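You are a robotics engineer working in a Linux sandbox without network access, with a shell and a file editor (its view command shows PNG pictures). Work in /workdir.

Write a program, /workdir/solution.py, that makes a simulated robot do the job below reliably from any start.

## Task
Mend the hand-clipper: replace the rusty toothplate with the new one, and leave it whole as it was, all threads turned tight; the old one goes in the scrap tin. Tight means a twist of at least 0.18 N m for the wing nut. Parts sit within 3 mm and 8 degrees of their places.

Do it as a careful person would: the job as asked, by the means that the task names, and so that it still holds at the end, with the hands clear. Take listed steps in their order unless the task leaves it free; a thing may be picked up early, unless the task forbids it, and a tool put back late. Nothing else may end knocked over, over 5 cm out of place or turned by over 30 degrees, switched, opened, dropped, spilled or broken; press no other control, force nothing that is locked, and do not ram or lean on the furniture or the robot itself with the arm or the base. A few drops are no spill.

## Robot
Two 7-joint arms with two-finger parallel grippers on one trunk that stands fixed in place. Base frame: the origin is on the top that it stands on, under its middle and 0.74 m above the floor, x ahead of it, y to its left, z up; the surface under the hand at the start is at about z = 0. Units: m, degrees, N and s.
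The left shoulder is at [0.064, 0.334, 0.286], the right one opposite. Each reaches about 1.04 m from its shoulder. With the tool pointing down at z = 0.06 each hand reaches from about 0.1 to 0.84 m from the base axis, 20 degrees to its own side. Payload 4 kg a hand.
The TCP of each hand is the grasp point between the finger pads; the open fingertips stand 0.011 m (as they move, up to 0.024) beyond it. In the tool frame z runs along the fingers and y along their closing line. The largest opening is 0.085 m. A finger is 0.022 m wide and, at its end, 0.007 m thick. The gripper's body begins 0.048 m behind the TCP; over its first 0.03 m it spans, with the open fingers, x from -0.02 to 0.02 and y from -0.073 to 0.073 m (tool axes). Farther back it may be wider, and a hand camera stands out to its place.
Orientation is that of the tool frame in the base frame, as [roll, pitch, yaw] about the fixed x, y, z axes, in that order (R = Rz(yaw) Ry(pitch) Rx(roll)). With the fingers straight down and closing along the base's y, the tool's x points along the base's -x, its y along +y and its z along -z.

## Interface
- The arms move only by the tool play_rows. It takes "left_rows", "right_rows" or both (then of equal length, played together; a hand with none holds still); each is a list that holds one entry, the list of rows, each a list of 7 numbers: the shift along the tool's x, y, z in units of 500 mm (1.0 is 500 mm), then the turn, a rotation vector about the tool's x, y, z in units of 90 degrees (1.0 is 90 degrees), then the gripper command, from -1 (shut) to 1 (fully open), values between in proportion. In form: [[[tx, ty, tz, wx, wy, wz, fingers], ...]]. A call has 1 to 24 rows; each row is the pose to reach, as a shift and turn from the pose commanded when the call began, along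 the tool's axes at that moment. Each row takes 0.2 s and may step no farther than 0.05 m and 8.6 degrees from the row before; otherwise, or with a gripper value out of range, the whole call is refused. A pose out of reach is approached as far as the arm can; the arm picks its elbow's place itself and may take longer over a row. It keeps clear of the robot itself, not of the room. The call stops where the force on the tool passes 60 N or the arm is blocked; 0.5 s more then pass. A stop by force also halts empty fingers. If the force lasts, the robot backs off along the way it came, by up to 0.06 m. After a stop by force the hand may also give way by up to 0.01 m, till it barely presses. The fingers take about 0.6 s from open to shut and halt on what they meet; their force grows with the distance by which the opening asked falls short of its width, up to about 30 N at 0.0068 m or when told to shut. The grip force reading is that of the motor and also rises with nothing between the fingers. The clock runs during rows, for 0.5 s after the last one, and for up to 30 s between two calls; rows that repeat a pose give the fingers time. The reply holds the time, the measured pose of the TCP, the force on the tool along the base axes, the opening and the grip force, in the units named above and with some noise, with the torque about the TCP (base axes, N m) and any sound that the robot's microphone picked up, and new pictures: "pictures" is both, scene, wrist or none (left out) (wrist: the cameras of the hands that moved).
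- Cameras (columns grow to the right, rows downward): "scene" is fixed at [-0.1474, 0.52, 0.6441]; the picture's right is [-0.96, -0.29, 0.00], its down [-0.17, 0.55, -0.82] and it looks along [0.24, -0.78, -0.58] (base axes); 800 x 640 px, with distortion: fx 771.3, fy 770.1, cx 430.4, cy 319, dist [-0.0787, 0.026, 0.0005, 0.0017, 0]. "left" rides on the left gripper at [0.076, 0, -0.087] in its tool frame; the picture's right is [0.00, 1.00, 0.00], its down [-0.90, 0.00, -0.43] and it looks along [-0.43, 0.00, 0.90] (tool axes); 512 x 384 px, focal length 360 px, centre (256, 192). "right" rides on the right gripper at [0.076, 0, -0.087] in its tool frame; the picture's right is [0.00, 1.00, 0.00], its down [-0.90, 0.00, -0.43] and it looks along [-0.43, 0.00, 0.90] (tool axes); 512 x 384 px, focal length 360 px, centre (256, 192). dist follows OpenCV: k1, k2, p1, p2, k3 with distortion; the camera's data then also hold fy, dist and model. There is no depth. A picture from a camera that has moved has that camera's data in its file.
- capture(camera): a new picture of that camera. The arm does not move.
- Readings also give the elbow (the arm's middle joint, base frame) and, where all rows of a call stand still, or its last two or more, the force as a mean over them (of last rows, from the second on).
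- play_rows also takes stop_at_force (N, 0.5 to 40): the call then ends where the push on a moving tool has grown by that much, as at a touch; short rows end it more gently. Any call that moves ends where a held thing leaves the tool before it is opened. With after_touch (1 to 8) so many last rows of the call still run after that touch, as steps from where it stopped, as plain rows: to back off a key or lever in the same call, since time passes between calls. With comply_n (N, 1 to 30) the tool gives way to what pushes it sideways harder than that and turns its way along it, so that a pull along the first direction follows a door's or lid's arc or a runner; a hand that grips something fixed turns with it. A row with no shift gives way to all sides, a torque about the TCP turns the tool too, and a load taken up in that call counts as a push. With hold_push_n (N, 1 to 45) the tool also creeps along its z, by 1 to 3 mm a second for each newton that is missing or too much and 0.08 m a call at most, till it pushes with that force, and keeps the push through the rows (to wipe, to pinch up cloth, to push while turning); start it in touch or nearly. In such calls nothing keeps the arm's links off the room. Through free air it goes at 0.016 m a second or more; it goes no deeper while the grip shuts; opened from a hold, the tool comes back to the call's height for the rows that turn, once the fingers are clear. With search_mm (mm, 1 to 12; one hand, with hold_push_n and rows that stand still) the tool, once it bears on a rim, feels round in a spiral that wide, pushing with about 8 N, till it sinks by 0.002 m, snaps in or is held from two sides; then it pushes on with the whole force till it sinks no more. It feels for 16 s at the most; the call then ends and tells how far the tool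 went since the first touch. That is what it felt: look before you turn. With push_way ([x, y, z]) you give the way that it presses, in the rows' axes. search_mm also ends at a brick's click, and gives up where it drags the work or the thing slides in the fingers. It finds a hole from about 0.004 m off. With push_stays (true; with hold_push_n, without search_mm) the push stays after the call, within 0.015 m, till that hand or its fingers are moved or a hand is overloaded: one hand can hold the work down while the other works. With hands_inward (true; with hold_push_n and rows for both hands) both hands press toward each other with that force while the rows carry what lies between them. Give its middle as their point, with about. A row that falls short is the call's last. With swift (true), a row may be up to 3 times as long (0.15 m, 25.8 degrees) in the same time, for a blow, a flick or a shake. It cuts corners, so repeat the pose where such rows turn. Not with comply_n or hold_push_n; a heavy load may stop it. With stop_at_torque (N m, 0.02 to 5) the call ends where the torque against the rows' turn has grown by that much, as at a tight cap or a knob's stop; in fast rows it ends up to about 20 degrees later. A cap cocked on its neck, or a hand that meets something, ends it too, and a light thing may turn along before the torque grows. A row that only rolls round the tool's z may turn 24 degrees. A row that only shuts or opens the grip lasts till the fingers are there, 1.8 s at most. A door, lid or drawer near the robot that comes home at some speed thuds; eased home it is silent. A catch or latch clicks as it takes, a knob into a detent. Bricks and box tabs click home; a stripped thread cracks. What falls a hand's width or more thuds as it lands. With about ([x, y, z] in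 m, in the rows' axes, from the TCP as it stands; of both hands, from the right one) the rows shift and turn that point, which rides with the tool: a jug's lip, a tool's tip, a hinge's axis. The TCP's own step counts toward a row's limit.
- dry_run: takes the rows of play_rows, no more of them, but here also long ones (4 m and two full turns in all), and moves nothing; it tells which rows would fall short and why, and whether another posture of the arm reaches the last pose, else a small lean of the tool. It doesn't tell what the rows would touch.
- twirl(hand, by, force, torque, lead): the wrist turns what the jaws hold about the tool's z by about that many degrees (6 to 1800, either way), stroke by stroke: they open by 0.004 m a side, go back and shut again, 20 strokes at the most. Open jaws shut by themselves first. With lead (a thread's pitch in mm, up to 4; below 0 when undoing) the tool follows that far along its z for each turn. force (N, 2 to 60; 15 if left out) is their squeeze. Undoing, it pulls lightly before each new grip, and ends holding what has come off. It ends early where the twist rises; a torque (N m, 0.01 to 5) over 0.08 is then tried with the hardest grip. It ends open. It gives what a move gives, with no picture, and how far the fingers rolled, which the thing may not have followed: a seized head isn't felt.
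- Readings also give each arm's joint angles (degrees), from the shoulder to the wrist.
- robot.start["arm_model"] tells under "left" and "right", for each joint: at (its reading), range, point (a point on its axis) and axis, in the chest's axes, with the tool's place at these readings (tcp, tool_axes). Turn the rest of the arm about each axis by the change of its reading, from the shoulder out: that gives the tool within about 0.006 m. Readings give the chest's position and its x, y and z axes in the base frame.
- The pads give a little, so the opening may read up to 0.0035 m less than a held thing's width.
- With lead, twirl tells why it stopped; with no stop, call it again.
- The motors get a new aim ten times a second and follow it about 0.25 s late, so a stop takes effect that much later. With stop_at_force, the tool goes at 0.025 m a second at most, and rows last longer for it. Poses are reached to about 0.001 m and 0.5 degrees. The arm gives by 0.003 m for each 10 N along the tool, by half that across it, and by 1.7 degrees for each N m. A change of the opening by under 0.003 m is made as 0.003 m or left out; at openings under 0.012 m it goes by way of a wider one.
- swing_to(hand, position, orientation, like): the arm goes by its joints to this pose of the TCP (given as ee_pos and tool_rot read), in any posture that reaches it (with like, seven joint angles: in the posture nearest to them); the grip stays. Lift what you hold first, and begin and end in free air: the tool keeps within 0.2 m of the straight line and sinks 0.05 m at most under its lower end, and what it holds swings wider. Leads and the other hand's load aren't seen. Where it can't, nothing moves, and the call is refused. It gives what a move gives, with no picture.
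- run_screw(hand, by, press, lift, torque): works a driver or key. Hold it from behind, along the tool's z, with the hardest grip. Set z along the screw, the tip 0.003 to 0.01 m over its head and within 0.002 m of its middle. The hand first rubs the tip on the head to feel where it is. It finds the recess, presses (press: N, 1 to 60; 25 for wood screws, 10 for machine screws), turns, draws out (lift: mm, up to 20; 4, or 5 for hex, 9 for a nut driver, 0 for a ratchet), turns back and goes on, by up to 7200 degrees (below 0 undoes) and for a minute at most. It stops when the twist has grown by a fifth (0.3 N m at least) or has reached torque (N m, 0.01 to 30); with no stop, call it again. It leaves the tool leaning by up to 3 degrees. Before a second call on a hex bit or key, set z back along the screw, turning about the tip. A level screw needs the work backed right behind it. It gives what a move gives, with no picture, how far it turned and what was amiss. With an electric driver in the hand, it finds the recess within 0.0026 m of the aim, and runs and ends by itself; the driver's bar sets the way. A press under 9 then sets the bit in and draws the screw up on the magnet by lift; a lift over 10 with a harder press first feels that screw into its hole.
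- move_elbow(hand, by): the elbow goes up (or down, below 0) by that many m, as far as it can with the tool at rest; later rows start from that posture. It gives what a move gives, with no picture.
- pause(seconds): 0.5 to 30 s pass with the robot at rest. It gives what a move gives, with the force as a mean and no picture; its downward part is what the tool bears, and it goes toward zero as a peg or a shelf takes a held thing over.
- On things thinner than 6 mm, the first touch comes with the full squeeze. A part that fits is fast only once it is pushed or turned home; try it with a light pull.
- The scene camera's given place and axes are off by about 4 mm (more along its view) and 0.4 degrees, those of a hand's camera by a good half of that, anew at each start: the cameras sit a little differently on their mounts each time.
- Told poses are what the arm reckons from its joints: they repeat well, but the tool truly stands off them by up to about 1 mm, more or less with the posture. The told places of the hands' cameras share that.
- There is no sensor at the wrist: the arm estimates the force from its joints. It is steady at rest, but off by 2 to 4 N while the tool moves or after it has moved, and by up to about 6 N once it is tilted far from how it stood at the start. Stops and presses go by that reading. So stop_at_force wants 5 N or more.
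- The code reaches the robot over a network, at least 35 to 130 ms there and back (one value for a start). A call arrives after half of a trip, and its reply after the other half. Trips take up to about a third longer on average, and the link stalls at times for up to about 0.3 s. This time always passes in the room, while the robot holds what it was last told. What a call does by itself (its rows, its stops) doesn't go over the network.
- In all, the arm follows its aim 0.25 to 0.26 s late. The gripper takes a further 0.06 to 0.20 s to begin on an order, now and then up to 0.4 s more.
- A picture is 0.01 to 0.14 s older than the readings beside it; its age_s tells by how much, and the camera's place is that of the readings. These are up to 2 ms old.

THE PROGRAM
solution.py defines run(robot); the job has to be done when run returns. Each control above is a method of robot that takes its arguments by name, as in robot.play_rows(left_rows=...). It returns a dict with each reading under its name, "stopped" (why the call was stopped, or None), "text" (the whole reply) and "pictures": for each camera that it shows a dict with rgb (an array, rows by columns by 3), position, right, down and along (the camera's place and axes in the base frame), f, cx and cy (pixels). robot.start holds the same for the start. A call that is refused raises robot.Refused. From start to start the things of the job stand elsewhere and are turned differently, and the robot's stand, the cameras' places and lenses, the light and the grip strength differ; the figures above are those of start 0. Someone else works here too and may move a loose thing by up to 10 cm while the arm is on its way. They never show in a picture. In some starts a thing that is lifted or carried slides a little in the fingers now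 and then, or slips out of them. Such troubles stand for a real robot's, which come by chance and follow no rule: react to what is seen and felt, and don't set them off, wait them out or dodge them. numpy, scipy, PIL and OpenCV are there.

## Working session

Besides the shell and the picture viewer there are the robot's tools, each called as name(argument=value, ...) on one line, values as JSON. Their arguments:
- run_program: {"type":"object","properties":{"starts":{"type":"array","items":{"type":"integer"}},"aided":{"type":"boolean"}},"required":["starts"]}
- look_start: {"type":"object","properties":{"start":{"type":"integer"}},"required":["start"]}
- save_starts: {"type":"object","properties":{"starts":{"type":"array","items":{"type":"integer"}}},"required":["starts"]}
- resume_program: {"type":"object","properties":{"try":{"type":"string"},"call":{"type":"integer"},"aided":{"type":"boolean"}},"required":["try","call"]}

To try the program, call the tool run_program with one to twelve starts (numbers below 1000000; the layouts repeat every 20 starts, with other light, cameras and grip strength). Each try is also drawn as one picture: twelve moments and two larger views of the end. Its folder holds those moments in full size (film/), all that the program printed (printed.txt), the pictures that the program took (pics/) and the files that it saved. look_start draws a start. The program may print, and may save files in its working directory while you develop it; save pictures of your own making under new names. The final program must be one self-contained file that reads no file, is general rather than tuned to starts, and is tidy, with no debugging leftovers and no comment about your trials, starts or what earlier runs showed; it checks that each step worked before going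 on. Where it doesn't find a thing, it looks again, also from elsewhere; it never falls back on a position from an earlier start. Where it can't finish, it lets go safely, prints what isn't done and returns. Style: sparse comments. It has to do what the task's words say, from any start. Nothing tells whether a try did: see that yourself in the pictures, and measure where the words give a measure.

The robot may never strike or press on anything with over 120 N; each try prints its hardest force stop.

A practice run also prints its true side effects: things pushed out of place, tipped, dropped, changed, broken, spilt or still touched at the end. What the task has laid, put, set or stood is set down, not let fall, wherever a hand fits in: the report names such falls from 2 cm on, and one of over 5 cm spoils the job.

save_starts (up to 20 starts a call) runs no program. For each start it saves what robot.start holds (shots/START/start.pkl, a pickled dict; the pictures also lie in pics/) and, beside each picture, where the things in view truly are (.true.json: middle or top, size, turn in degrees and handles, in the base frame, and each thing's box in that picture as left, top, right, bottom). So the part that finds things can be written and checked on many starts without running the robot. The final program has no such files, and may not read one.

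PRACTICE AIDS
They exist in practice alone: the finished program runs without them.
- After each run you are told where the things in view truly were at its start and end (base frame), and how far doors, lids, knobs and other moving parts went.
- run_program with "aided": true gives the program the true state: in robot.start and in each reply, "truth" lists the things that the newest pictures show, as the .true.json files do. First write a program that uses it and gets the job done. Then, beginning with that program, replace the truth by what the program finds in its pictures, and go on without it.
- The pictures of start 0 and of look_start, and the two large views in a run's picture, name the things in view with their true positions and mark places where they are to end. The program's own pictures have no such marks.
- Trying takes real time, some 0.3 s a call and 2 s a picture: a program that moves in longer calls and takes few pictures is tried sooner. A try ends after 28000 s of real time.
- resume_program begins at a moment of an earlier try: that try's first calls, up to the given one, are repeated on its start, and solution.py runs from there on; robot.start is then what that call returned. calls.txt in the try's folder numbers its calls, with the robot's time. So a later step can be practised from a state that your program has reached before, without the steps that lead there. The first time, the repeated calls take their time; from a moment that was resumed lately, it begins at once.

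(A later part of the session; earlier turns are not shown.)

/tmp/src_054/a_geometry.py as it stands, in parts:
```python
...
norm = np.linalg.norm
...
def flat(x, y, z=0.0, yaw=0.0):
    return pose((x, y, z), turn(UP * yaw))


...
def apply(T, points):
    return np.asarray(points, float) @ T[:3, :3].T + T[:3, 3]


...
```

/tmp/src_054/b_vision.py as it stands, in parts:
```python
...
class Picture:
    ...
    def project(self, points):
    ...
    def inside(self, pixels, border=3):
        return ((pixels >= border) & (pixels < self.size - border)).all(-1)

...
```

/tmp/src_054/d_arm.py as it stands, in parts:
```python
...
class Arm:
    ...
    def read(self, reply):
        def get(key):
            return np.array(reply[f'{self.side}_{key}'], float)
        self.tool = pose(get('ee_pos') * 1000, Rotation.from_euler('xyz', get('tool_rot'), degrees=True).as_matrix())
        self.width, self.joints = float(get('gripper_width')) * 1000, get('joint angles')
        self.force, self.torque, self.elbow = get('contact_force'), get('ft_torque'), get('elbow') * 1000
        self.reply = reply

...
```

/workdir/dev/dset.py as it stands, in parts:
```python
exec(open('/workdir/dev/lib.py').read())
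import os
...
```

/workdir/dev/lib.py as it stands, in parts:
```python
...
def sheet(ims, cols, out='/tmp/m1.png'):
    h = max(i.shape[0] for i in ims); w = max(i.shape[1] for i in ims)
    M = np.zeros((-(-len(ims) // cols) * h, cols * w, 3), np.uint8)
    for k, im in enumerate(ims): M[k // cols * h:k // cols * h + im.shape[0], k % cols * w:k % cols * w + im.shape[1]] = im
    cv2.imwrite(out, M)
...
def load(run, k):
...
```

run_program(starts=[200,201,202,203,204,205,206,207,208,209])

```text
start 200: the program ran to its end; ended at 783 s after 476 calls; force stops 0; side effects: none; picture: runs/054_start200/film.png
truly, at the start (base frame, m): new toothplate middle [0.013, -0.177, 0.007], turned 26.0 degrees; thumb handle middle [0.172, -0.229, 0.044], turned 0.0 degrees; finger lever middle [0.203, -0.224, 0.047], turned 0.0 degrees; head cover middle [0.19, -0.166, 0.051], turned 0.0 degrees; brass washer middle [0.19, -0.165, 0.066], turned 0.0 degrees; wing nut middle [0.19, -0.165, 0.079], turned 0.0 degrees; rusty toothplate middle [0.19, -0.143, 0.042], turned 0.0 degrees; scrap tin top [0.165, 0.03, 0.004], turned 38.0 degrees; clipper leaflet middle [0.452, -0.205, 0.133], turned -101.0 degrees
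truly, at the end (base frame, m): new toothplate middle [0.19, -0.143, 0.042], turned 0.0 degrees; thumb handle middle [0.172, -0.23, 0.044], turned 0.0 degrees; finger lever middle [0.204, -0.224, 0.047], turned 0.0 degrees; head cover middle [0.189, -0.167, 0.051], turned 0.0 degrees; brass washer middle [0.19, -0.165, 0.065], turned 1.0 degrees; wing nut middle [0.19, -0.165, 0.079], turned 108.0 degrees; rusty toothplate middle [0.166, 0.029, 0.011], turned 0.0 degrees; scrap tin top [0.165, 0.03, 0.004], turned 38.0 degrees; clipper leaflet middle [0.452, -0.205, 0.133], turned -101.0 degrees; scrap tin middle [0.165, 0.03, 0.012], turned 38.0 degrees; brass thumb nut middle [0.01, -0.465, 0.007], turned -89.0 degrees
pick up the new toothplate: the new toothplate is not where it was
The clipper is mended.

start 201: the program ran to its end; ended at 1096 s after 655 calls; force stops 0; side effects: none; picture: runs/054_start201/film.png
truly, at the start (base frame, m): new toothplate middle [0.169, -0.034, 0.007], turned 75.0 degrees; thumb handle middle [0.272, -0.229, 0.044], turned 0.0 degrees; finger lever middle [0.303, -0.224, 0.047], turned 0.0 degrees; head cover middle [0.29, -0.166, 0.051], turned 0.0 degrees; brass washer middle [0.29, -0.165, 0.066], turned 0.0 degrees; wing nut middle [0.29, -0.165, 0.079], turned 0.0 degrees; rusty toothplate middle [0.29, -0.143, 0.042], turned 0.0 degrees; scrap tin top [0.292, 0.005, 0.004], turned -91.0 degrees; clipper leaflet middle [0.516, -0.16, 0.133], turned -82.0 degrees; scrap tin middle [0.292, 0.005, 0.012], turned -91.0 degrees
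truly, at the end (base frame, m): new toothplate middle [0.29, -0.143, 0.042], turned 0.0 degrees; thumb handle middle [0.272, -0.23, 0.044], turned 1.0 degrees; finger lever middle [0.303, -0.225, 0.047], turned 0.0 degrees; head cover middle [0.29, -0.166, 0.051], turned 0.0 degrees; brass washer middle [0.29, -0.165, 0.065], turned 11.0 degrees; wing nut middle [0.29, -0.165, 0.079], turned 94.0 degrees; rusty toothplate middle [0.292, 0.003, 0.011], turned 0.0 degrees; scrap tin top [0.292, 0.004, 0.004], turned -93.0 degrees; clipper leaflet middle [0.516, -0.16, 0.133], turned -82.0 degrees; scrap tin middle [0.292, 0.004, 0.012], turned -93.0 degrees
lay the finger lever aside: it slipped out of the fingers
pick up the spring: the spring was not between the fingers
put the rusty toothplate in the tin: it slipped out of the fingers
The clipper is mended.

start 202: the program ran to its end; ended at 813 s after 503 calls; force stops 0; side effects: none; picture: runs/054_start202/film.png
truly, at the start (base frame, m): new toothplate middle [0.06, 0.217, 0.007], turned 164.0 degrees; thumb handle middle [0.122, -0.129, 0.044], turned 0.0 degrees; finger lever middle [0.153, -0.124, 0.047], turned 0.0 degrees; head cover middle [0.14, -0.066, 0.051], turned 0.0 degrees; brass washer middle [0.14, -0.065, 0.066], turned 0.0 degrees; wing nut middle [0.14, -0.065, 0.079], turned 0.0 degrees; rusty toothplate middle [0.14, -0.043, 0.042], turned 0.0 degrees; scrap tin top [0.189, 0.138, 0.004], turned -82.0 degrees; clipper leaflet middle [0.308, -0.239, 0.133], turned -91.0 degrees; scrap tin middle [0.189, 0.138, 0.012], turned -82.0 degrees
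truly, at the end (base frame, m): new toothplate middle [0.14, -0.043, 0.042], turned 0.0 degrees; thumb handle middle [0.122, -0.129, 0.044], turned 1.0 degrees; finger lever middle [0.153, -0.124, 0.047], turned 0.0 degrees; head cover middle [0.14, -0.066, 0.051], turned -1.0 degrees; brass washer middle [0.14, -0.065, 0.065], turned 8.0 degrees; wing nut middle [0.14, -0.065, 0.079], turned -99.0 degrees; rusty toothplate middle [0.188, 0.139, 0.011], turned 0.0 degrees; scrap tin top [0.189, 0.138, 0.004], turned -82.0 degrees; clipper leaflet middle [0.308, -0.239, 0.133], turned -91.0 degrees; scrap tin middle [0.189, 0.138, 0.012], turned -82.0 degrees; brass thumb nut middle [-0.04, -0.365, 0.007], turned -89.0 degrees
The clipper is mended.

start 203: the program ran to its end; ended at 740 s after 488 calls; force stops 0; side effects: none; picture: runs/054_start203/film.png
truly, at the start (base frame, m): new toothplate middle [0.363, -0.113, 0.007], turned -128.0 degrees; thumb handle middle [0.272, -0.279, 0.044], turned 0.0 degrees; finger lever middle [0.303, -0.274, 0.047], turned 0.0 degrees; head cover middle [0.29, -0.216, 0.051], turned 0.0 degrees; brass washer middle [0.29, -0.215, 0.066], turned 0.0 degrees; wing nut middle [0.29, -0.215, 0.079], turned 0.0 degrees; rusty toothplate middle [0.29, -0.193, 0.042], turned 0.0 degrees; scrap tin top [0.279, 0.019, 0.004], turned 121.0 degrees; clipper leaflet middle [0.591, -0.24, 0.133], turned -94.0 degrees; scrap tin middle [0.279, 0.019, 0.012], turned 121.0 degrees
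truly, at the end (base frame, m): new toothplate middle [0.29, -0.193, 0.042], turned 0.0 degrees; thumb handle middle [0.272, -0.28, 0.044], turned 0.0 degrees; finger lever middle [0.303, -0.274, 0.047], turned 0.0 degrees; head cover middle [0.29, -0.216, 0.051], turned 0.0 degrees; brass washer middle [0.29, -0.215, 0.065], turned 0.0 degrees; wing nut middle [0.29, -0.215, 0.079], turned 78.0 degrees; rusty toothplate middle [0.281, 0.019, 0.011], turned 0.0 degrees; scrap tin top [0.279, 0.019, 0.004], turned 121.0 degrees; clipper leaflet middle [0.591, -0.24, 0.133], turned -94.0 degrees; scrap tin middle [0.279, 0.019, 0.012], turned 121.0 degrees; brass thumb nut middle [0.11, -0.515, 0.007], turned -89.0 degrees
The clipper is mended.

start 204: the program ran to its end; ended at 731 s after 483 calls; force stops 0; side effects: none; picture: runs/054_start204/film.png
truly, at the start (base frame, m): new toothplate middle [0.148, -0.025, 0.007], turned -39.0 degrees; thumb handle middle [0.222, -0.179, 0.044], turned 0.0 degrees; finger lever middle [0.253, -0.174, 0.047], turned 0.0 degrees; head cover middle [0.24, -0.116, 0.051], turned 0.0 degrees; brass washer middle [0.24, -0.115, 0.066], turned 0.0 degrees; wing nut middle [0.24, -0.115, 0.079], turned 0.0 degrees; rusty toothplate middle [0.24, -0.093, 0.042], turned 0.0 degrees; clipper leaflet middle [0.425, -0.278, 0.133], turned -93.0 degrees
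truly, at the end (base frame, m): new toothplate middle [0.24, -0.093, 0.042], turned 0.0 degrees; thumb handle middle [0.223, -0.18, 0.044], turned 0.0 degrees; finger lever middle [0.253, -0.174, 0.047], turned -1.0 degrees; head cover middle [0.24, -0.117, 0.051], turned 0.0 degrees; brass washer middle [0.241, -0.116, 0.065], turned -10.0 degrees; wing nut middle [0.24, -0.115, 0.079], turned 48.0 degrees; rusty toothplate middle [0.269, 0.155, 0.011], turned 0.0 degrees; scrap tin top [0.27, 0.155, 0.004], turned -90.0 degrees; clipper leaflet middle [0.425, -0.278, 0.133], turned -93.0 degrees; scrap tin middle [0.27, 0.155, 0.012], turned -90.0 degrees
put on the thumb handle: the thumb handle does not go home
The clipper is mended.

start 205: the program ran to its end; ended at 689 s after 437 calls; force stops 0; side effects: none; picture: runs/054_start205/film.png
truly, at the start (base frame, m): new toothplate middle [0.134, -0.136, 0.007], turned -31.0 degrees; thumb handle middle [0.222, -0.229, 0.044], turned 0.0 degrees; finger lever middle [0.253, -0.224, 0.047], turned 0.0 degrees; head cover middle [0.24, -0.166, 0.051], turned 0.0 degrees; brass washer middle [0.24, -0.165, 0.066], turned 0.0 degrees; wing nut middle [0.24, -0.165, 0.079], turned 0.0 degrees; rusty toothplate middle [0.24, -0.143, 0.042], turned 0.0 degrees; scrap tin top [0.221, 0.109, 0.004], turned 144.0 degrees; clipper leaflet middle [0.524, -0.203, 0.133], turned -94.0 degrees
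truly, at the end (base frame, m): new toothplate middle [0.24, -0.143, 0.042], turned 0.0 degrees; thumb handle middle [0.222, -0.23, 0.044], turned 0.0 degrees; finger lever middle [0.253, -0.224, 0.047], turned 0.0 degrees; head cover middle [0.24, -0.167, 0.051], turned 0.0 degrees; brass washer middle [0.24, -0.165, 0.065], turned 0.0 degrees; wing nut middle [0.24, -0.165, 0.079], turned 98.0 degrees; rusty toothplate middle [0.22, 0.108, 0.011], turned 0.0 degrees; scrap tin top [0.221, 0.109, 0.004], turned 144.0 degrees; clipper leaflet middle [0.524, -0.203, 0.133], turned -94.0 degrees; scrap tin middle [0.221, 0.109, 0.012], turned 144.0 degrees
The clipper is mended.

start 206: the program ran to its end; ended at 679 s after 429 calls; force stops 0; side effects: none; picture: runs/054_start206/film.png
truly, at the start (base frame, m): new toothplate middle [0.185, -0.056, 0.007], turned -154.0 degrees; thumb handle middle [0.272, -0.179, 0.044], turned 0.0 degrees; finger lever middle [0.303, -0.174, 0.047], turned 0.0 degrees; head cover middle [0.29, -0.116, 0.051], turned 0.0 degrees; brass washer middle [0.29, -0.115, 0.066], turned 0.0 degrees; wing nut middle [0.29, -0.115, 0.079], turned 0.0 degrees; rusty toothplate middle [0.29, -0.093, 0.042], turned 0.0 degrees; scrap tin top [0.338, 0.079, 0.004], turned 38.0 degrees; clipper leaflet middle [0.499, -0.223, 0.133], turned -91.0 degrees; scrap tin middle [0.338, 0.079, 0.012], turned 38.0 degrees
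truly, at the end (base frame, m): new toothplate middle [0.29, -0.093, 0.042], turned 0.0 degrees; thumb handle middle [0.271, -0.18, 0.044], turned 0.0 degrees; finger lever middle [0.303, -0.174, 0.047], turned -1.0 degrees; head cover middle [0.29, -0.116, 0.051], turned 0.0 degrees; brass washer middle [0.29, -0.115, 0.065], turned 10.0 degrees; wing nut middle [0.29, -0.115, 0.079], turned 78.0 degrees; rusty toothplate middle [0.339, 0.078, 0.011], turned 0.0 degrees; scrap tin top [0.338, 0.079, 0.004], turned 38.0 degrees; clipper leaflet middle [0.499, -0.223, 0.133], turned -91.0 degrees; scrap tin middle [0.338, 0.079, 0.012], turned 38.0 degrees
The clipper is mended.

start 207: the program ran to its end; ended at 935 s after 577 calls; force stops 0; side effects: none; picture: runs/054_start207/film.png
truly, at the start (base frame, m): new toothplate middle [0.246, 0.014, 0.007], turned 151.0 degrees; thumb handle middle [0.272, -0.179, 0.044], turned 0.0 degrees; finger lever middle [0.303, -0.174, 0.047], turned 0.0 degrees; head cover middle [0.29, -0.116, 0.051], turned 0.0 degrees; brass washer middle [0.29, -0.115, 0.066], turned 0.0 degrees; wing nut middle [0.29, -0.115, 0.079], turned 0.0 degrees; rusty toothplate middle [0.29, -0.093, 0.042], turned 0.0 degrees; scrap tin top [0.22, 0.144, 0.004], turned -9.0 degrees; clipper leaflet middle [0.516, -0.17, 0.133], turned -86.0 degrees; scrap tin middle [0.22, 0.144, 0.012], turned -9.0 degrees
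truly, at the end (base frame, m): new toothplate middle [0.29, -0.093, 0.042], turned 0.0 degrees; thumb handle middle [0.272, -0.18, 0.044], turned 0.0 degrees; finger lever middle [0.302, -0.173, 0.047], turned 0.0 degrees; head cover middle [0.29, -0.116, 0.051], turned 0.0 degrees; brass washer middle [0.29, -0.116, 0.065], turned 6.0 degrees; wing nut middle [0.29, -0.115, 0.079], turned 87.0 degrees; rusty toothplate middle [0.22, 0.144, 0.011], turned 0.0 degrees; scrap tin top [0.22, 0.144, 0.004], turned -9.0 degrees; clipper leaflet middle [0.516, -0.17, 0.133], turned -86.0 degrees; scrap tin middle [0.22, 0.144, 0.012], turned -9.0 degrees
take off the thumb handle: it slipped out of the fingers
put on the thumb handle: the thumb handle does not go home
put on the finger lever: it slipped out of the fingers
The clipper is mended.

start 208: the program ran to its end; ended at 750 s after 463 calls; force stops 0; side effects: none; picture: runs/054_start208/film.png
truly, at the start (base frame, m): new toothplate middle [0.094, 0.042, 0.007], turned 97.0 degrees; thumb handle middle [0.222, -0.179, 0.044], turned 0.0 degrees; finger lever middle [0.253, -0.174, 0.047], turned 0.0 degrees; head cover middle [0.24, -0.116, 0.051], turned 0.0 degrees; brass washer middle [0.24, -0.115, 0.066], turned 0.0 degrees; wing nut middle [0.24, -0.115, 0.079], turned 0.0 degrees; rusty toothplate middle [0.24, -0.093, 0.042], turned 0.0 degrees; scrap tin top [0.252, 0.082, 0.004], turned -92.0 degrees; clipper leaflet middle [0.445, -0.246, 0.133], turned -96.0 degrees; scrap tin middle [0.252, 0.082, 0.012], turned -92.0 degrees
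truly, at the end (base frame, m): new toothplate middle [0.24, -0.093, 0.042], turned 0.0 degrees; thumb handle middle [0.222, -0.179, 0.044], turned 0.0 degrees; finger lever middle [0.253, -0.175, 0.047], turned -1.0 degrees; head cover middle [0.24, -0.117, 0.051], turned 0.0 degrees; brass washer middle [0.24, -0.115, 0.065], turned -8.0 degrees; wing nut middle [0.24, -0.115, 0.079], turned 97.0 degrees; rusty toothplate middle [0.251, 0.081, 0.011], turned 0.0 degrees; scrap tin top [0.252, 0.082, 0.004], turned -92.0 degrees; clipper leaflet middle [0.445, -0.246, 0.133], turned -96.0 degrees; scrap tin middle [0.252, 0.082, 0.012], turned -92.0 degrees
The clipper is mended.

start 209: the program ran to its end; ended at 719 s after 468 calls; force stops 0; side effects: none; picture: runs/054_start209/film.png
truly, at the start (base frame, m): new toothplate middle [0.072, -0.059, 0.007], turned 75.0 degrees; thumb handle middle [0.284, -0.111, 0.044], turned 45.0 degrees; finger lever middle [0.302, -0.085, 0.047], turned 45.0 degrees; head cover middle [0.252, -0.054, 0.051], turned 45.0 degrees; brass washer middle [0.251, -0.053, 0.066], turned 45.0 degrees; wing nut middle [0.251, -0.053, 0.079], turned 45.0 degrees; rusty toothplate middle [0.236, -0.038, 0.042], turned 45.0 degrees; scrap tin top [0.221, 0.072, 0.004], turned -10.0 degrees; clipper leaflet middle [0.462, 0.129, 0.133], turned -42.0 degrees; brass thumb nut middle [0.336, -0.392, 0.007], turned -44.0 degrees; scrap tin middle [0.221, 0.072, 0.012], turned -10.0 degrees
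truly, at the end (base frame, m): new toothplate middle [0.236, -0.037, 0.042], turned 45.0 degrees; thumb handle middle [0.284, -0.112, 0.044], turned 45.0 degrees; finger lever middle [0.302, -0.086, 0.047], turned 44.0 degrees; head cover middle [0.252, -0.055, 0.051], turned 45.0 degrees; brass washer middle [0.251, -0.054, 0.065], turned 39.0 degrees; wing nut middle [0.251, -0.053, 0.079], turned 133.0 degrees; rusty toothplate middle [0.223, 0.073, 0.011], turned 65.0 degrees; scrap tin top [0.221, 0.072, 0.004], turned -10.0 degrees; scrap tin middle [0.221, 0.072, 0.012], turned -10.0 degrees; clipper leaflet middle [0.462, 0.129, 0.133], turned -42.0 degrees; brass thumb nut middle [0.336, -0.392, 0.007], turned -44.0 degrees
The clipper is mended.
```

View /workdir/runs/054_start201/film.png

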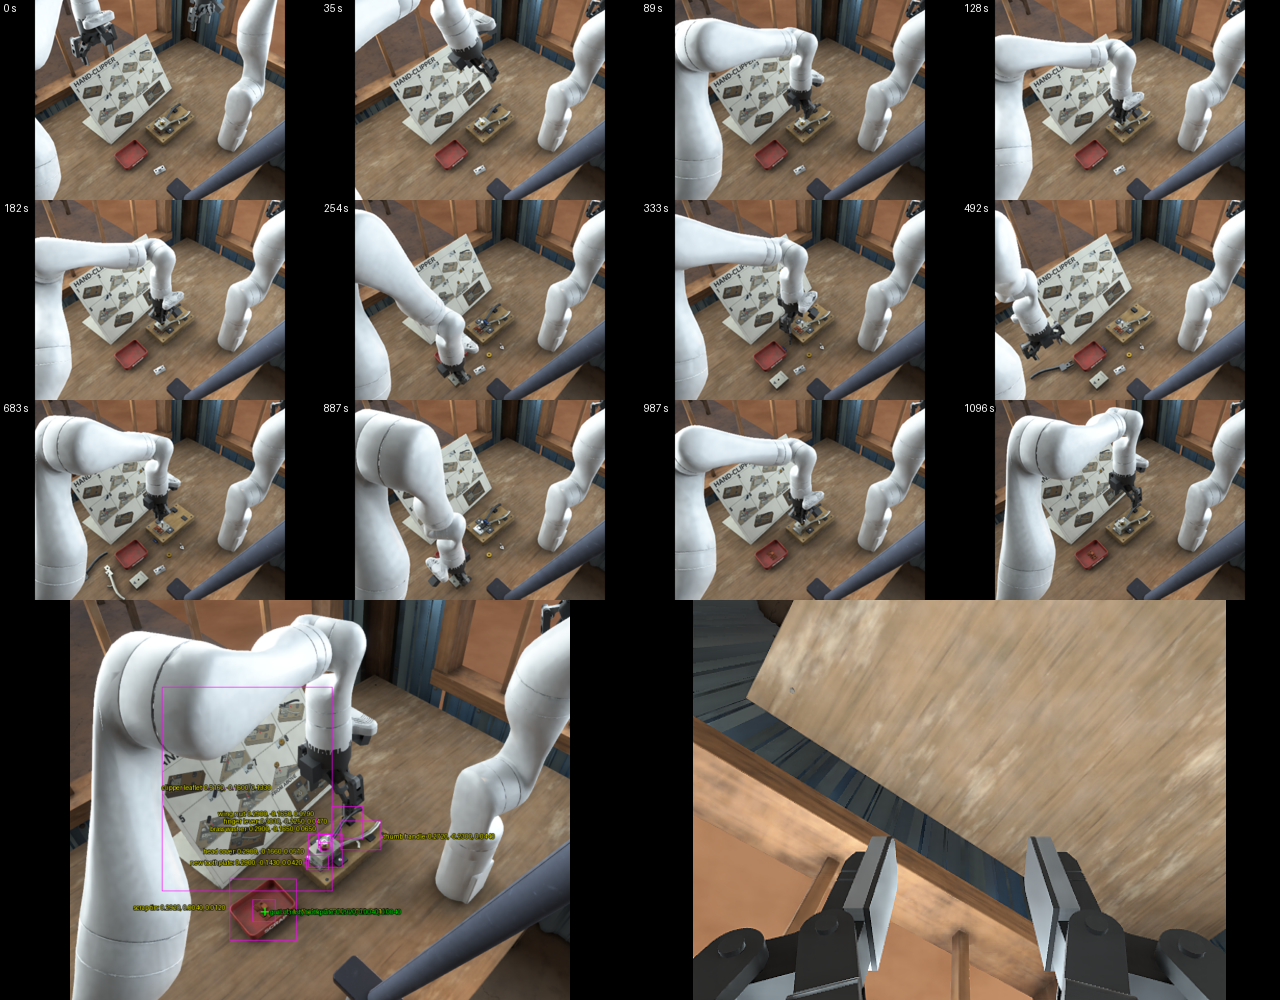

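```bash
cd /workdir; ls runs/054_start201 runs/054_start201/pics | head -30; ls runs/054_start201/pics | wc -l; tail -25 runs/054_start201/calls.txt | cut -c1-220
```

```text
runs/054_start201:
calls.txt
film
film.png
pics
printed.txt
solution.py

runs/054_start201/pics:
000_left.json
000_left.png
000_right.json
000_right.png
000_scene.json
000_scene.png
010_left.json
010_left.png
014_left.json
014_left.png
018_left.json
018_left.png
021_left.json
021_left.png
025_left.json
025_left.png
028_left.json
028_left.png
032_left.json
032_left.png
036_left.json
268
631 1064.8 s play_rows
632 1067.8 s play_rows
633 1072.5 s play_rows
634 1074.5 s play_rows
635 1075.2 s play_rows
636 1076.3 s pause
637 1077.3 s pause
638 1078.4 s pause
639 1079.2 s play_rows
640 1080.3 s pause
641 1081.3 s pause
642 1082.4 s pause
643 1083.2 s play_rows
644 1084.2 s pause
645 1085.3 s pause
646 1086.4 s pause
647 1087.2 s play_rows
648 1088.3 s play_rows
649 1089.1 s play_rows
650 1090.0 s move_elbow
651 1091.7 s play_rows
652 1091.9 s capture
653 1094.6 s play_rows
654 1094.7 s capture
655 1095.8 s play_rows
```

```bash
cd /workdir; cat > /tmp/springs.py <<'EOF'
exec(open('/workdir/dev/lib.py').read())
import json
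batch=sys.argv[1]; blocks=eval(sys.argv[2]); ims=[]
for s,(x,y,yaw) in blocks.items():
    B=flat(x,y,0,yaw); seat=apply(B,(0,-20.5,50.5)); best=None
    for f in sorted(glob.glob(f'/workdir/runs/{batch}_start{s}/pics/*_left.json')):
        d=json.load(open(f)); d=d.get('camera',d) if isinstance(d.get('camera'),dict) else d
        d['rgb']=cv2.imread(f[:-4]+'png')[...,::-1].copy()
        p=Picture(d,np.eye(4),85); u=p.project(seat)
        if not p.inside(u,25) or norm(p.eye-seat)>300: continue
        i=u.round().astype(int); w=p.rgb[i[1]-10:i[1]+10,i[0]-10:i[0]+10].astype(int)
        if ((w[...,2]-w[...,0])>35).mean()>0.25: best=(f,p,i)
    f,p,i=best; im=cv2.copyMakeBorder(p.rgb[...,::-1],90,90,90,90,0)[i[1]:i[1]+180,i[0]:i[0]+180]
    im=cv2.resize(im,None,fx=1.6,fy=1.6,interpolation=cv2.INTER_CUBIC); cv2.putText(im,f'{s} {f[-13:-10]}',(3,14),0,0.5,(0,255,255),1); ims.append(im)
sheet(ims,5 if len(ims)<11 else 4)
EOF
python /tmp/springs.py 054 "{200:(190,-165,0),201:(290,-165,0),202:(140,-65,0),203:(290,-215,0),204:(240,-115,0),205:(240,-165,0),206:(290,-115,0),207:(290,-115,0),208:(240,-115,0),209:(251,-53,45)}"
```

```text
(no output)
```

View /tmp/m1.png

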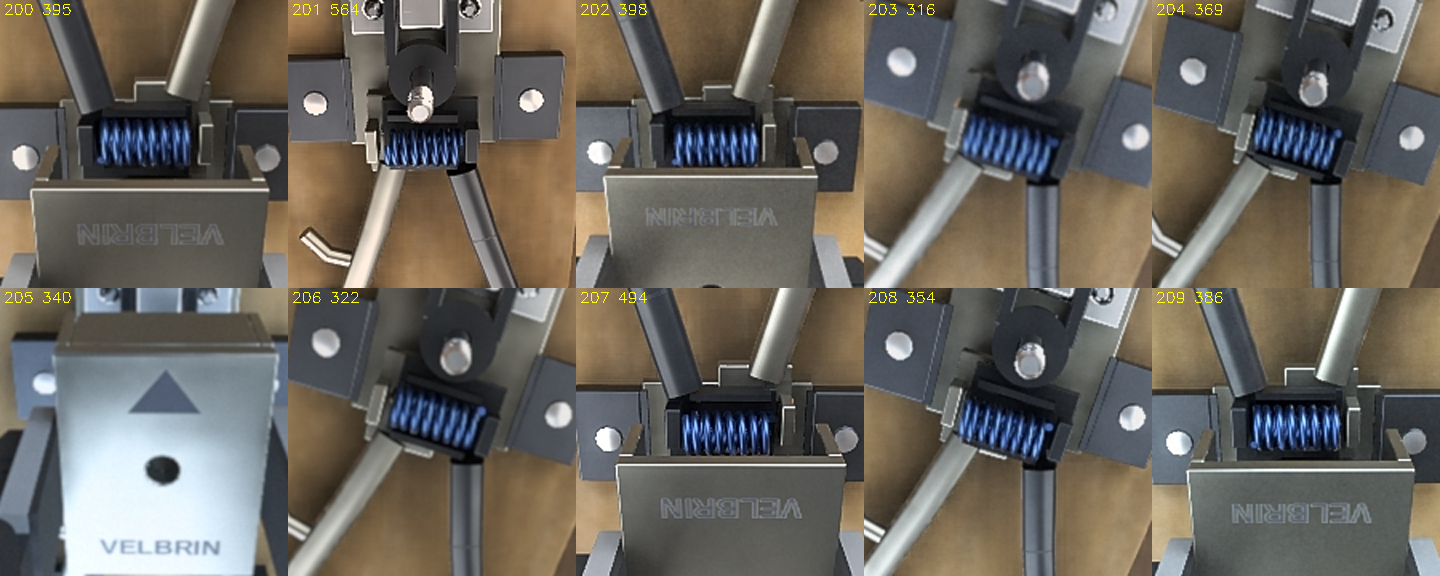

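```bash
cd /workdir; sed -i 's/>35).mean()>0.25/>35).mean()>0.25 and w.mean()<125 and w.std((0,1)).mean()>25/' /tmp/springs.py; python /tmp/springs.py 054 "{205:(240,-165,0)}"; python -c "
import cv2; im=cv2.imread('/tmp/m1.png'); cv2.imwrite('/tmp/m1.png', im[:, :300])"; cmp solution.py /tmp/solution_054.py && echo same
```

```text
same
```

View /tmp/m1.png

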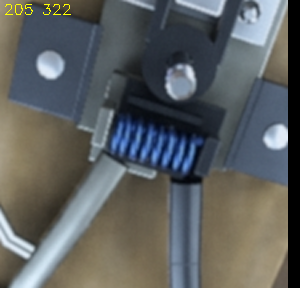

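run_program(starts=[210,211,212,213,214,215,216,217,218,219])

```text
start 210: the program ran to its end; ended at 751 s after 458 calls; force stops 0; side effects: none; picture: runs/055_start210/film.png
truly, at the start (base frame, m): new toothplate middle [0.049, 0.157, 0.007], turned -25.0 degrees; thumb handle middle [0.122, -0.079, 0.044], turned 0.0 degrees; finger lever middle [0.153, -0.074, 0.047], turned 0.0 degrees; head cover middle [0.14, -0.016, 0.051], turned 0.0 degrees; brass washer middle [0.14, -0.015, 0.066], turned 0.0 degrees; wing nut middle [0.14, -0.015, 0.079], turned 0.0 degrees; rusty toothplate middle [0.14, 0.007, 0.042], turned 0.0 degrees; clipper leaflet middle [0.445, -0.134, 0.133], turned -93.0 degrees; scrap tin middle [0.198, 0.152, 0.012], turned -37.0 degrees
truly, at the end (base frame, m): new toothplate middle [0.14, 0.007, 0.042], turned 1.0 degrees; thumb handle middle [0.122, -0.079, 0.044], turned 0.0 degrees; finger lever middle [0.153, -0.074, 0.047], turned 0.0 degrees; head cover middle [0.14, -0.016, 0.051], turned 0.0 degrees; brass washer middle [0.14, -0.016, 0.065], turned -4.0 degrees; wing nut middle [0.14, -0.015, 0.079], turned 81.0 degrees; rusty toothplate middle [0.198, 0.152, 0.011], turned -1.0 degrees; scrap tin top [0.198, 0.152, 0.004], turned -37.0 degrees; scrap tin middle [0.198, 0.152, 0.012], turned -37.0 degrees; clipper leaflet middle [0.445, -0.134, 0.133], turned -93.0 degrees; brass thumb nut middle [-0.04, -0.315, 0.007], turned -89.0 degrees
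The clipper is mended.

start 211: the program ran to its end; ended at 740 s after 502 calls; force stops 0; side effects: none; picture: runs/055_start211/film.png
truly, at the start (base frame, m): new toothplate middle [0.168, -0.099, 0.007], turned 103.0 degrees; thumb handle middle [0.222, -0.279, 0.044], turned 0.0 degrees; finger lever middle [0.253, -0.274, 0.047], turned 0.0 degrees; head cover middle [0.24, -0.216, 0.051], turned 0.0 degrees; brass washer middle [0.24, -0.215, 0.066], turned 0.0 degrees; wing nut middle [0.24, -0.215, 0.079], turned 0.0 degrees; rusty toothplate middle [0.24, -0.193, 0.042], turned 0.0 degrees; scrap tin top [0.248, 0.017, 0.004], turned 151.0 degrees; clipper leaflet middle [0.536, -0.256, 0.133], turned -86.0 degrees; scrap tin middle [0.248, 0.017, 0.012], turned 151.0 degrees
truly, at the end (base frame, m): new toothplate middle [0.24, -0.194, 0.042], turned 1.0 degrees; thumb handle middle [0.222, -0.279, 0.044], turned 0.0 degrees; finger lever middle [0.253, -0.274, 0.047], turned -1.0 degrees; head cover middle [0.24, -0.216, 0.051], turned 0.0 degrees; brass washer middle [0.241, -0.215, 0.065], turned 10.0 degrees; wing nut middle [0.24, -0.215, 0.079], turned 78.0 degrees; rusty toothplate middle [0.248, 0.017, 0.011], turned 0.0 degrees; scrap tin top [0.248, 0.017, 0.004], turned 151.0 degrees; clipper leaflet middle [0.536, -0.256, 0.133], turned -86.0 degrees; scrap tin middle [0.248, 0.017, 0.012], turned 151.0 degrees
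put on the thumb handle: the thumb handle does not go home
The clipper is mended.

start 212: the program ran to its end; ended at 714 s after 444 calls; force stops 0; side effects: none; picture: runs/055_start212/film.png
truly, at the start (base frame, m): new toothplate middle [0.294, -0.041, 0.007], turned 70.0 degrees; thumb handle middle [0.272, -0.279, 0.044], turned 0.0 degrees; finger lever middle [0.303, -0.274, 0.047], turned 0.0 degrees; head cover middle [0.29, -0.216, 0.051], turned 0.0 degrees; brass washer middle [0.29, -0.215, 0.066], turned 0.0 degrees; wing nut middle [0.29, -0.215, 0.079], turned 0.0 degrees; rusty toothplate middle [0.29, -0.193, 0.042], turned 0.0 degrees; scrap tin top [0.32, 0.055, 0.004], turned -90.0 degrees; clipper leaflet middle [0.516, -0.324, 0.133], turned -82.0 degrees; scrap tin middle [0.32, 0.055, 0.012], turned -90.0 degrees
truly, at the end (base frame, m): new toothplate middle [0.29, -0.193, 0.042], turned 0.0 degrees; thumb handle middle [0.272, -0.28, 0.044], turned 0.0 degrees; finger lever middle [0.303, -0.274, 0.047], turned -1.0 degrees; head cover middle [0.29, -0.216, 0.051], turned 0.0 degrees; brass washer middle [0.291, -0.216, 0.065], turned -7.0 degrees; wing nut middle [0.29, -0.215, 0.079], turned 94.0 degrees; rusty toothplate middle [0.319, 0.054, 0.011], turned -1.0 degrees; scrap tin top [0.32, 0.055, 0.004], turned -90.0 degrees; clipper leaflet middle [0.516, -0.324, 0.133], turned -82.0 degrees; scrap tin middle [0.32, 0.055, 0.012], turned -90.0 degrees; brass thumb nut middle [0.11, -0.515, 0.007], turned -89.0 degrees
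The clipper is mended.

start 213: the program ran to its end; ended at 664 s after 415 calls; force stops 0; side effects: none; picture: runs/055_start213/film.png
truly, at the start (base frame, m): new toothplate middle [0.148, -0.063, 0.007], turned -156.0 degrees; thumb handle middle [0.272, -0.229, 0.044], turned 0.0 degrees; finger lever middle [0.303, -0.224, 0.047], turned 0.0 degrees; head cover middle [0.29, -0.166, 0.051], turned 0.0 degrees; brass washer middle [0.29, -0.165, 0.066], turned 0.0 degrees; wing nut middle [0.29, -0.165, 0.079], turned 0.0 degrees; rusty toothplate middle [0.29, -0.143, 0.042], turned 0.0 degrees; scrap tin top [0.258, 0.106, 0.004], turned 92.0 degrees; clipper leaflet middle [0.51, -0.105, 0.133], turned -94.0 degrees; scrap tin middle [0.258, 0.106, 0.012], turned 92.0 degrees
truly, at the end (base frame, m): new toothplate middle [0.29, -0.143, 0.042], turned 0.0 degrees; thumb handle middle [0.272, -0.23, 0.044], turned 1.0 degrees; finger lever middle [0.302, -0.223, 0.047], turned -1.0 degrees; head cover middle [0.29, -0.166, 0.051], turned 0.0 degrees; brass washer middle [0.29, -0.164, 0.065], turned -7.0 degrees; wing nut middle [0.29, -0.165, 0.079], turned 87.0 degrees; rusty toothplate middle [0.258, 0.105, 0.011], turned -1.0 degrees; scrap tin top [0.258, 0.106, 0.004], turned 92.0 degrees; clipper leaflet middle [0.51, -0.105, 0.133], turned -94.0 degrees; scrap tin middle [0.258, 0.106, 0.012], turned 92.0 degrees
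The clipper is mended.

start 214: the program ran to its end; ended at 702 s after 459 calls; force stops 0; side effects: none; picture: runs/055_start214/film.png
truly, at the start (base frame, m): new toothplate middle [0.175, -0.148, 0.007], turned 138.0 degrees; thumb handle middle [0.272, -0.229, 0.044], turned 0.0 degrees; finger lever middle [0.303, -0.224, 0.047], turned 0.0 degrees; coil spring middle [0.29, -0.185, 0.05], turned 0.0 degrees; head cover middle [0.29, -0.166, 0.051], turned 0.0 degrees; brass washer middle [0.29, -0.165, 0.066], turned 0.0 degrees; wing nut middle [0.29, -0.165, 0.079], turned 0.0 degrees; scrap tin top [0.296, -0.04, 0.004], turned -89.0 degrees; clipper leaflet middle [0.512, -0.259, 0.133], turned -75.0 degrees; scrap tin middle [0.296, -0.04, 0.012], turned -89.0 degrees
truly, at the end (base frame, m): thumb handle middle [0.273, -0.23, 0.044], turned 1.0 degrees; finger lever middle [0.303, -0.223, 0.047], turned 0.0 degrees; head cover middle [0.291, -0.167, 0.051], turned 0.0 degrees; brass washer middle [0.291, -0.165, 0.065], turned 21.0 degrees; wing nut middle [0.29, -0.165, 0.079], turned 67.0 degrees; rusty toothplate middle [0.296, -0.042, 0.011], turned -1.0 degrees; scrap tin top [0.296, -0.04, 0.004], turned -89.0 degrees; scrap tin middle [0.296, -0.04, 0.012], turned -89.0 degrees; clipper leaflet middle [0.512, -0.259, 0.133], turned -75.0 degrees; brass thumb nut middle [0.11, -0.465, 0.007], turned -89.0 degrees
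The clipper is mended.

start 215: the program ran to its end; ended at 748 s after 484 calls; force stops 0; side effects: none; picture: runs/055_start215/film.png
truly, at the start (base frame, m): new toothplate middle [0.065, -0.181, 0.007], turned -29.0 degrees; thumb handle middle [0.222, -0.279, 0.044], turned 0.0 degrees; finger lever middle [0.253, -0.274, 0.047], turned 0.0 degrees; head cover middle [0.24, -0.216, 0.051], turned 0.0 degrees; brass washer middle [0.24, -0.215, 0.066], turned 0.0 degrees; wing nut middle [0.24, -0.215, 0.079], turned 0.0 degrees; rusty toothplate middle [0.24, -0.193, 0.042], turned 0.0 degrees; scrap tin top [0.27, 0.055, 0.004], turned -90.0 degrees; clipper leaflet middle [0.421, -0.243, 0.133], turned -94.0 degrees; scrap tin middle [0.27, 0.055, 0.012], turned -90.0 degrees
truly, at the end (base frame, m): new toothplate middle [0.24, -0.193, 0.042], turned 0.0 degrees; thumb handle middle [0.223, -0.28, 0.044], turned 0.0 degrees; finger lever middle [0.253, -0.275, 0.047], turned -1.0 degrees; head cover middle [0.24, -0.217, 0.051], turned 0.0 degrees; brass washer middle [0.239, -0.215, 0.065], turned 20.0 degrees; wing nut middle [0.24, -0.215, 0.079], turned 43.0 degrees; rusty toothplate middle [0.269, 0.053, 0.011], turned -1.0 degrees; scrap tin top [0.27, 0.055, 0.004], turned -90.0 degrees; clipper leaflet middle [0.421, -0.243, 0.133], turned -94.0 degrees; scrap tin middle [0.27, 0.055, 0.012], turned -90.0 degrees; brass thumb nut middle [0.06, -0.515, 0.007], turned -89.0 degrees
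The clipper is mended.

start 216: the program ran to its end; ended at 717 s after 443 calls; force stops 0; side effects: none; picture: runs/055_start216/film.png
truly, at the start (base frame, m): new toothplate middle [0.301, -0.064, 0.007], turned -4.0 degrees; thumb handle middle [0.222, -0.229, 0.044], turned 0.0 degrees; finger lever middle [0.253, -0.224, 0.047], turned 0.0 degrees; head cover middle [0.24, -0.166, 0.051], turned 0.0 degrees; brass washer middle [0.24, -0.165, 0.066], turned 0.0 degrees; wing nut middle [0.24, -0.165, 0.079], turned 0.0 degrees; rusty toothplate middle [0.24, -0.143, 0.042], turned 0.0 degrees; scrap tin top [0.27, 0.105, 0.004], turned -90.0 degrees; clipper leaflet middle [0.546, -0.275, 0.133], turned -90.0 degrees; scrap tin middle [0.27, 0.105, 0.012], turned -90.0 degrees
truly, at the end (base frame, m): new toothplate middle [0.241, -0.143, 0.042], turned 0.0 degrees; thumb handle middle [0.223, -0.23, 0.044], turned 0.0 degrees; finger lever middle [0.253, -0.224, 0.047], turned 0.0 degrees; head cover middle [0.24, -0.166, 0.051], turned 0.0 degrees; brass washer middle [0.24, -0.166, 0.065], turned 21.0 degrees; wing nut middle [0.24, -0.165, 0.079], turned -97.0 degrees; rusty toothplate middle [0.27, 0.104, 0.011], turned 0.0 degrees; scrap tin top [0.27, 0.105, 0.004], turned -90.0 degrees; clipper leaflet middle [0.546, -0.275, 0.133], turned -90.0 degrees; scrap tin middle [0.27, 0.105, 0.012], turned -90.0 degrees
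The clipper is mended.

start 217: the program ran to its end; ended at 733 s after 485 calls; force stops 0; side effects: none; picture: runs/055_start217/film.png
truly, at the start (base frame, m): new toothplate middle [0.127, -0.225, 0.007], turned 157.0 degrees; thumb handle middle [0.222, -0.229, 0.044], turned 0.0 degrees; finger lever middle [0.253, -0.224, 0.047], turned 0.0 degrees; head cover middle [0.24, -0.166, 0.051], turned 0.0 degrees; brass washer middle [0.24, -0.165, 0.066], turned 0.0 degrees; wing nut middle [0.24, -0.165, 0.079], turned 0.0 degrees; rusty toothplate middle [0.24, -0.143, 0.042], turned 0.0 degrees; scrap tin top [0.22, 0.104, 0.004], turned 20.0 degrees; clipper leaflet middle [0.429, -0.283, 0.133], turned -90.0 degrees
truly, at the end (base frame, m): new toothplate middle [0.24, -0.143, 0.042], turned 0.0 degrees; thumb handle middle [0.222, -0.23, 0.044], turned 0.0 degrees; finger lever middle [0.253, -0.225, 0.047], turned 0.0 degrees; coil spring middle [0.239, -0.187, 0.05], turned 0.0 degrees; head cover middle [0.24, -0.166, 0.051], turned 0.0 degrees; brass washer middle [0.24, -0.166, 0.065], turned -9.0 degrees; wing nut middle [0.24, -0.165, 0.079], turned -101.0 degrees; rusty toothplate middle [0.22, 0.103, 0.011], turned 0.0 degrees; scrap tin top [0.22, 0.104, 0.004], turned 20.0 degrees; clipper leaflet middle [0.429, -0.283, 0.133], turned -90.0 degrees; scrap tin middle [0.22, 0.104, 0.012], turned 20.0 degrees; brass thumb nut middle [0.06, -0.465, 0.007], turned -89.0 degrees
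The clipper is mended.

start 218: the program ran to its end; ended at 689 s after 443 calls; force stops 0; side effects: none; picture: runs/055_start218/film.png
truly, at the start (base frame, m): new toothplate middle [0.122, 0.06, 0.007], turned -51.0 degrees; thumb handle middle [0.222, -0.179, 0.044], turned 0.0 degrees; finger lever middle [0.253, -0.174, 0.047], turned 0.0 degrees; head cover middle [0.24, -0.116, 0.051], turned 0.0 degrees; brass washer middle [0.24, -0.115, 0.066], turned 0.0 degrees; wing nut middle [0.24, -0.115, 0.079], turned 0.0 degrees; rusty toothplate middle [0.24, -0.093, 0.042], turned 0.0 degrees; scrap tin top [0.312, 0.003, 0.004], turned -83.0 degrees; clipper leaflet middle [0.53, -0.204, 0.133], turned -96.0 degrees; scrap tin middle [0.312, 0.003, 0.012], turned -83.0 degrees
truly, at the end (base frame, m): new toothplate middle [0.24, -0.093, 0.042], turned 0.0 degrees; thumb handle middle [0.223, -0.18, 0.044], turned 1.0 degrees; finger lever middle [0.253, -0.174, 0.047], turned 0.0 degrees; head cover middle [0.24, -0.116, 0.051], turned 0.0 degrees; brass washer middle [0.24, -0.115, 0.065], turned -5.0 degrees; wing nut middle [0.24, -0.115, 0.079], turned 83.0 degrees; rusty toothplate middle [0.312, 0.002, 0.011], turned 0.0 degrees; scrap tin top [0.312, 0.003, 0.004], turned -83.0 degrees; scrap tin middle [0.312, 0.003, 0.012], turned -83.0 degrees; clipper leaflet middle [0.53, -0.204, 0.133], turned -96.0 degrees
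The clipper is mended.

start 219: the program ran to its end; ended at 813 s after 504 calls; force stops 0; side effects: none; picture: runs/055_start219/film.png
truly, at the start (base frame, m): new toothplate middle [0.129, -0.015, 0.007], turned 58.0 degrees; thumb handle middle [0.122, -0.179, 0.044], turned 0.0 degrees; finger lever middle [0.153, -0.174, 0.047], turned 0.0 degrees; head cover middle [0.14, -0.116, 0.051], turned 0.0 degrees; brass washer middle [0.14, -0.115, 0.066], turned 0.0 degrees; wing nut middle [0.14, -0.115, 0.079], turned 0.0 degrees; rusty toothplate middle [0.14, -0.093, 0.042], turned 0.0 degrees; scrap tin top [0.129, 0.155, 0.004], turned -56.0 degrees; clipper leaflet middle [0.386, -0.095, 0.133], turned -104.0 degrees
truly, at the end (base frame, m): new toothplate middle [0.14, -0.093, 0.042], turned 1.0 degrees; thumb handle middle [0.123, -0.18, 0.044], turned 1.0 degrees; finger lever middle [0.153, -0.173, 0.047], turned 0.0 degrees; head cover middle [0.139, -0.116, 0.051], turned 0.0 degrees; brass washer middle [0.14, -0.116, 0.065], turned 65.0 degrees; wing nut middle [0.14, -0.115, 0.079], turned 105.0 degrees; rusty toothplate middle [0.129, 0.155, 0.011], turned 19.0 degrees; scrap tin top [0.129, 0.155, 0.004], turned -56.0 degrees; clipper leaflet middle [0.386, -0.095, 0.133], turned -104.0 degrees; scrap tin middle [0.129, 0.155, 0.012], turned -56.0 degrees; brass thumb nut middle [-0.04, -0.415, 0.007], turned -89.0 degrees
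pick up the new toothplate: the new toothplate is not where it was
The clipper is mended.
```

```bash
cd /workdir; python /tmp/springs.py 055 "{210:(140,-15,0),211:(240,-215,0),212:(290,-215,0),213:(290,-165,0),214:(290,-165,0),215:(240,-215,0),216:(240,-165,0),217:(240,-165,0),218:(240,-115,0),219:(140,-115,0)}"; cp /tmp/m1.png /tmp/m2.png
cat > /tmp/t4.py <<'EOF'
exec(open('/workdir/dev/lib.py').read())
import json
B=flat(290,-165,0,0); seat=apply(B,(0,22,40)); ims=[]
F=sorted(glob.glob('/workdir/runs/055_start214/pics/*_left.json'))
for f in F:
    d=json.load(open(f)); d['rgb']=cv2.imread(f[:-4]+'png')[...,::-1].copy()
    p=Picture(d,np.eye(4),85); u=p.project(seat)
    if not p.inside(u,25) or norm(p.eye-seat)>300: continue
    i=u.round().astype(int); im=cv2.copyMakeBorder(p.rgb[...,::-1],110,110,110,110,0)[i[1]:i[1]+220,i[0]:i[0]+220].copy()
    cv2.putText(im,f[-13:-10],(3,14),0,0.5,(0,255,255),1); ims.append(im)
sheet(ims[-18:],6)
EOF
python /tmp/t4.py
```

```text
(no output)
```

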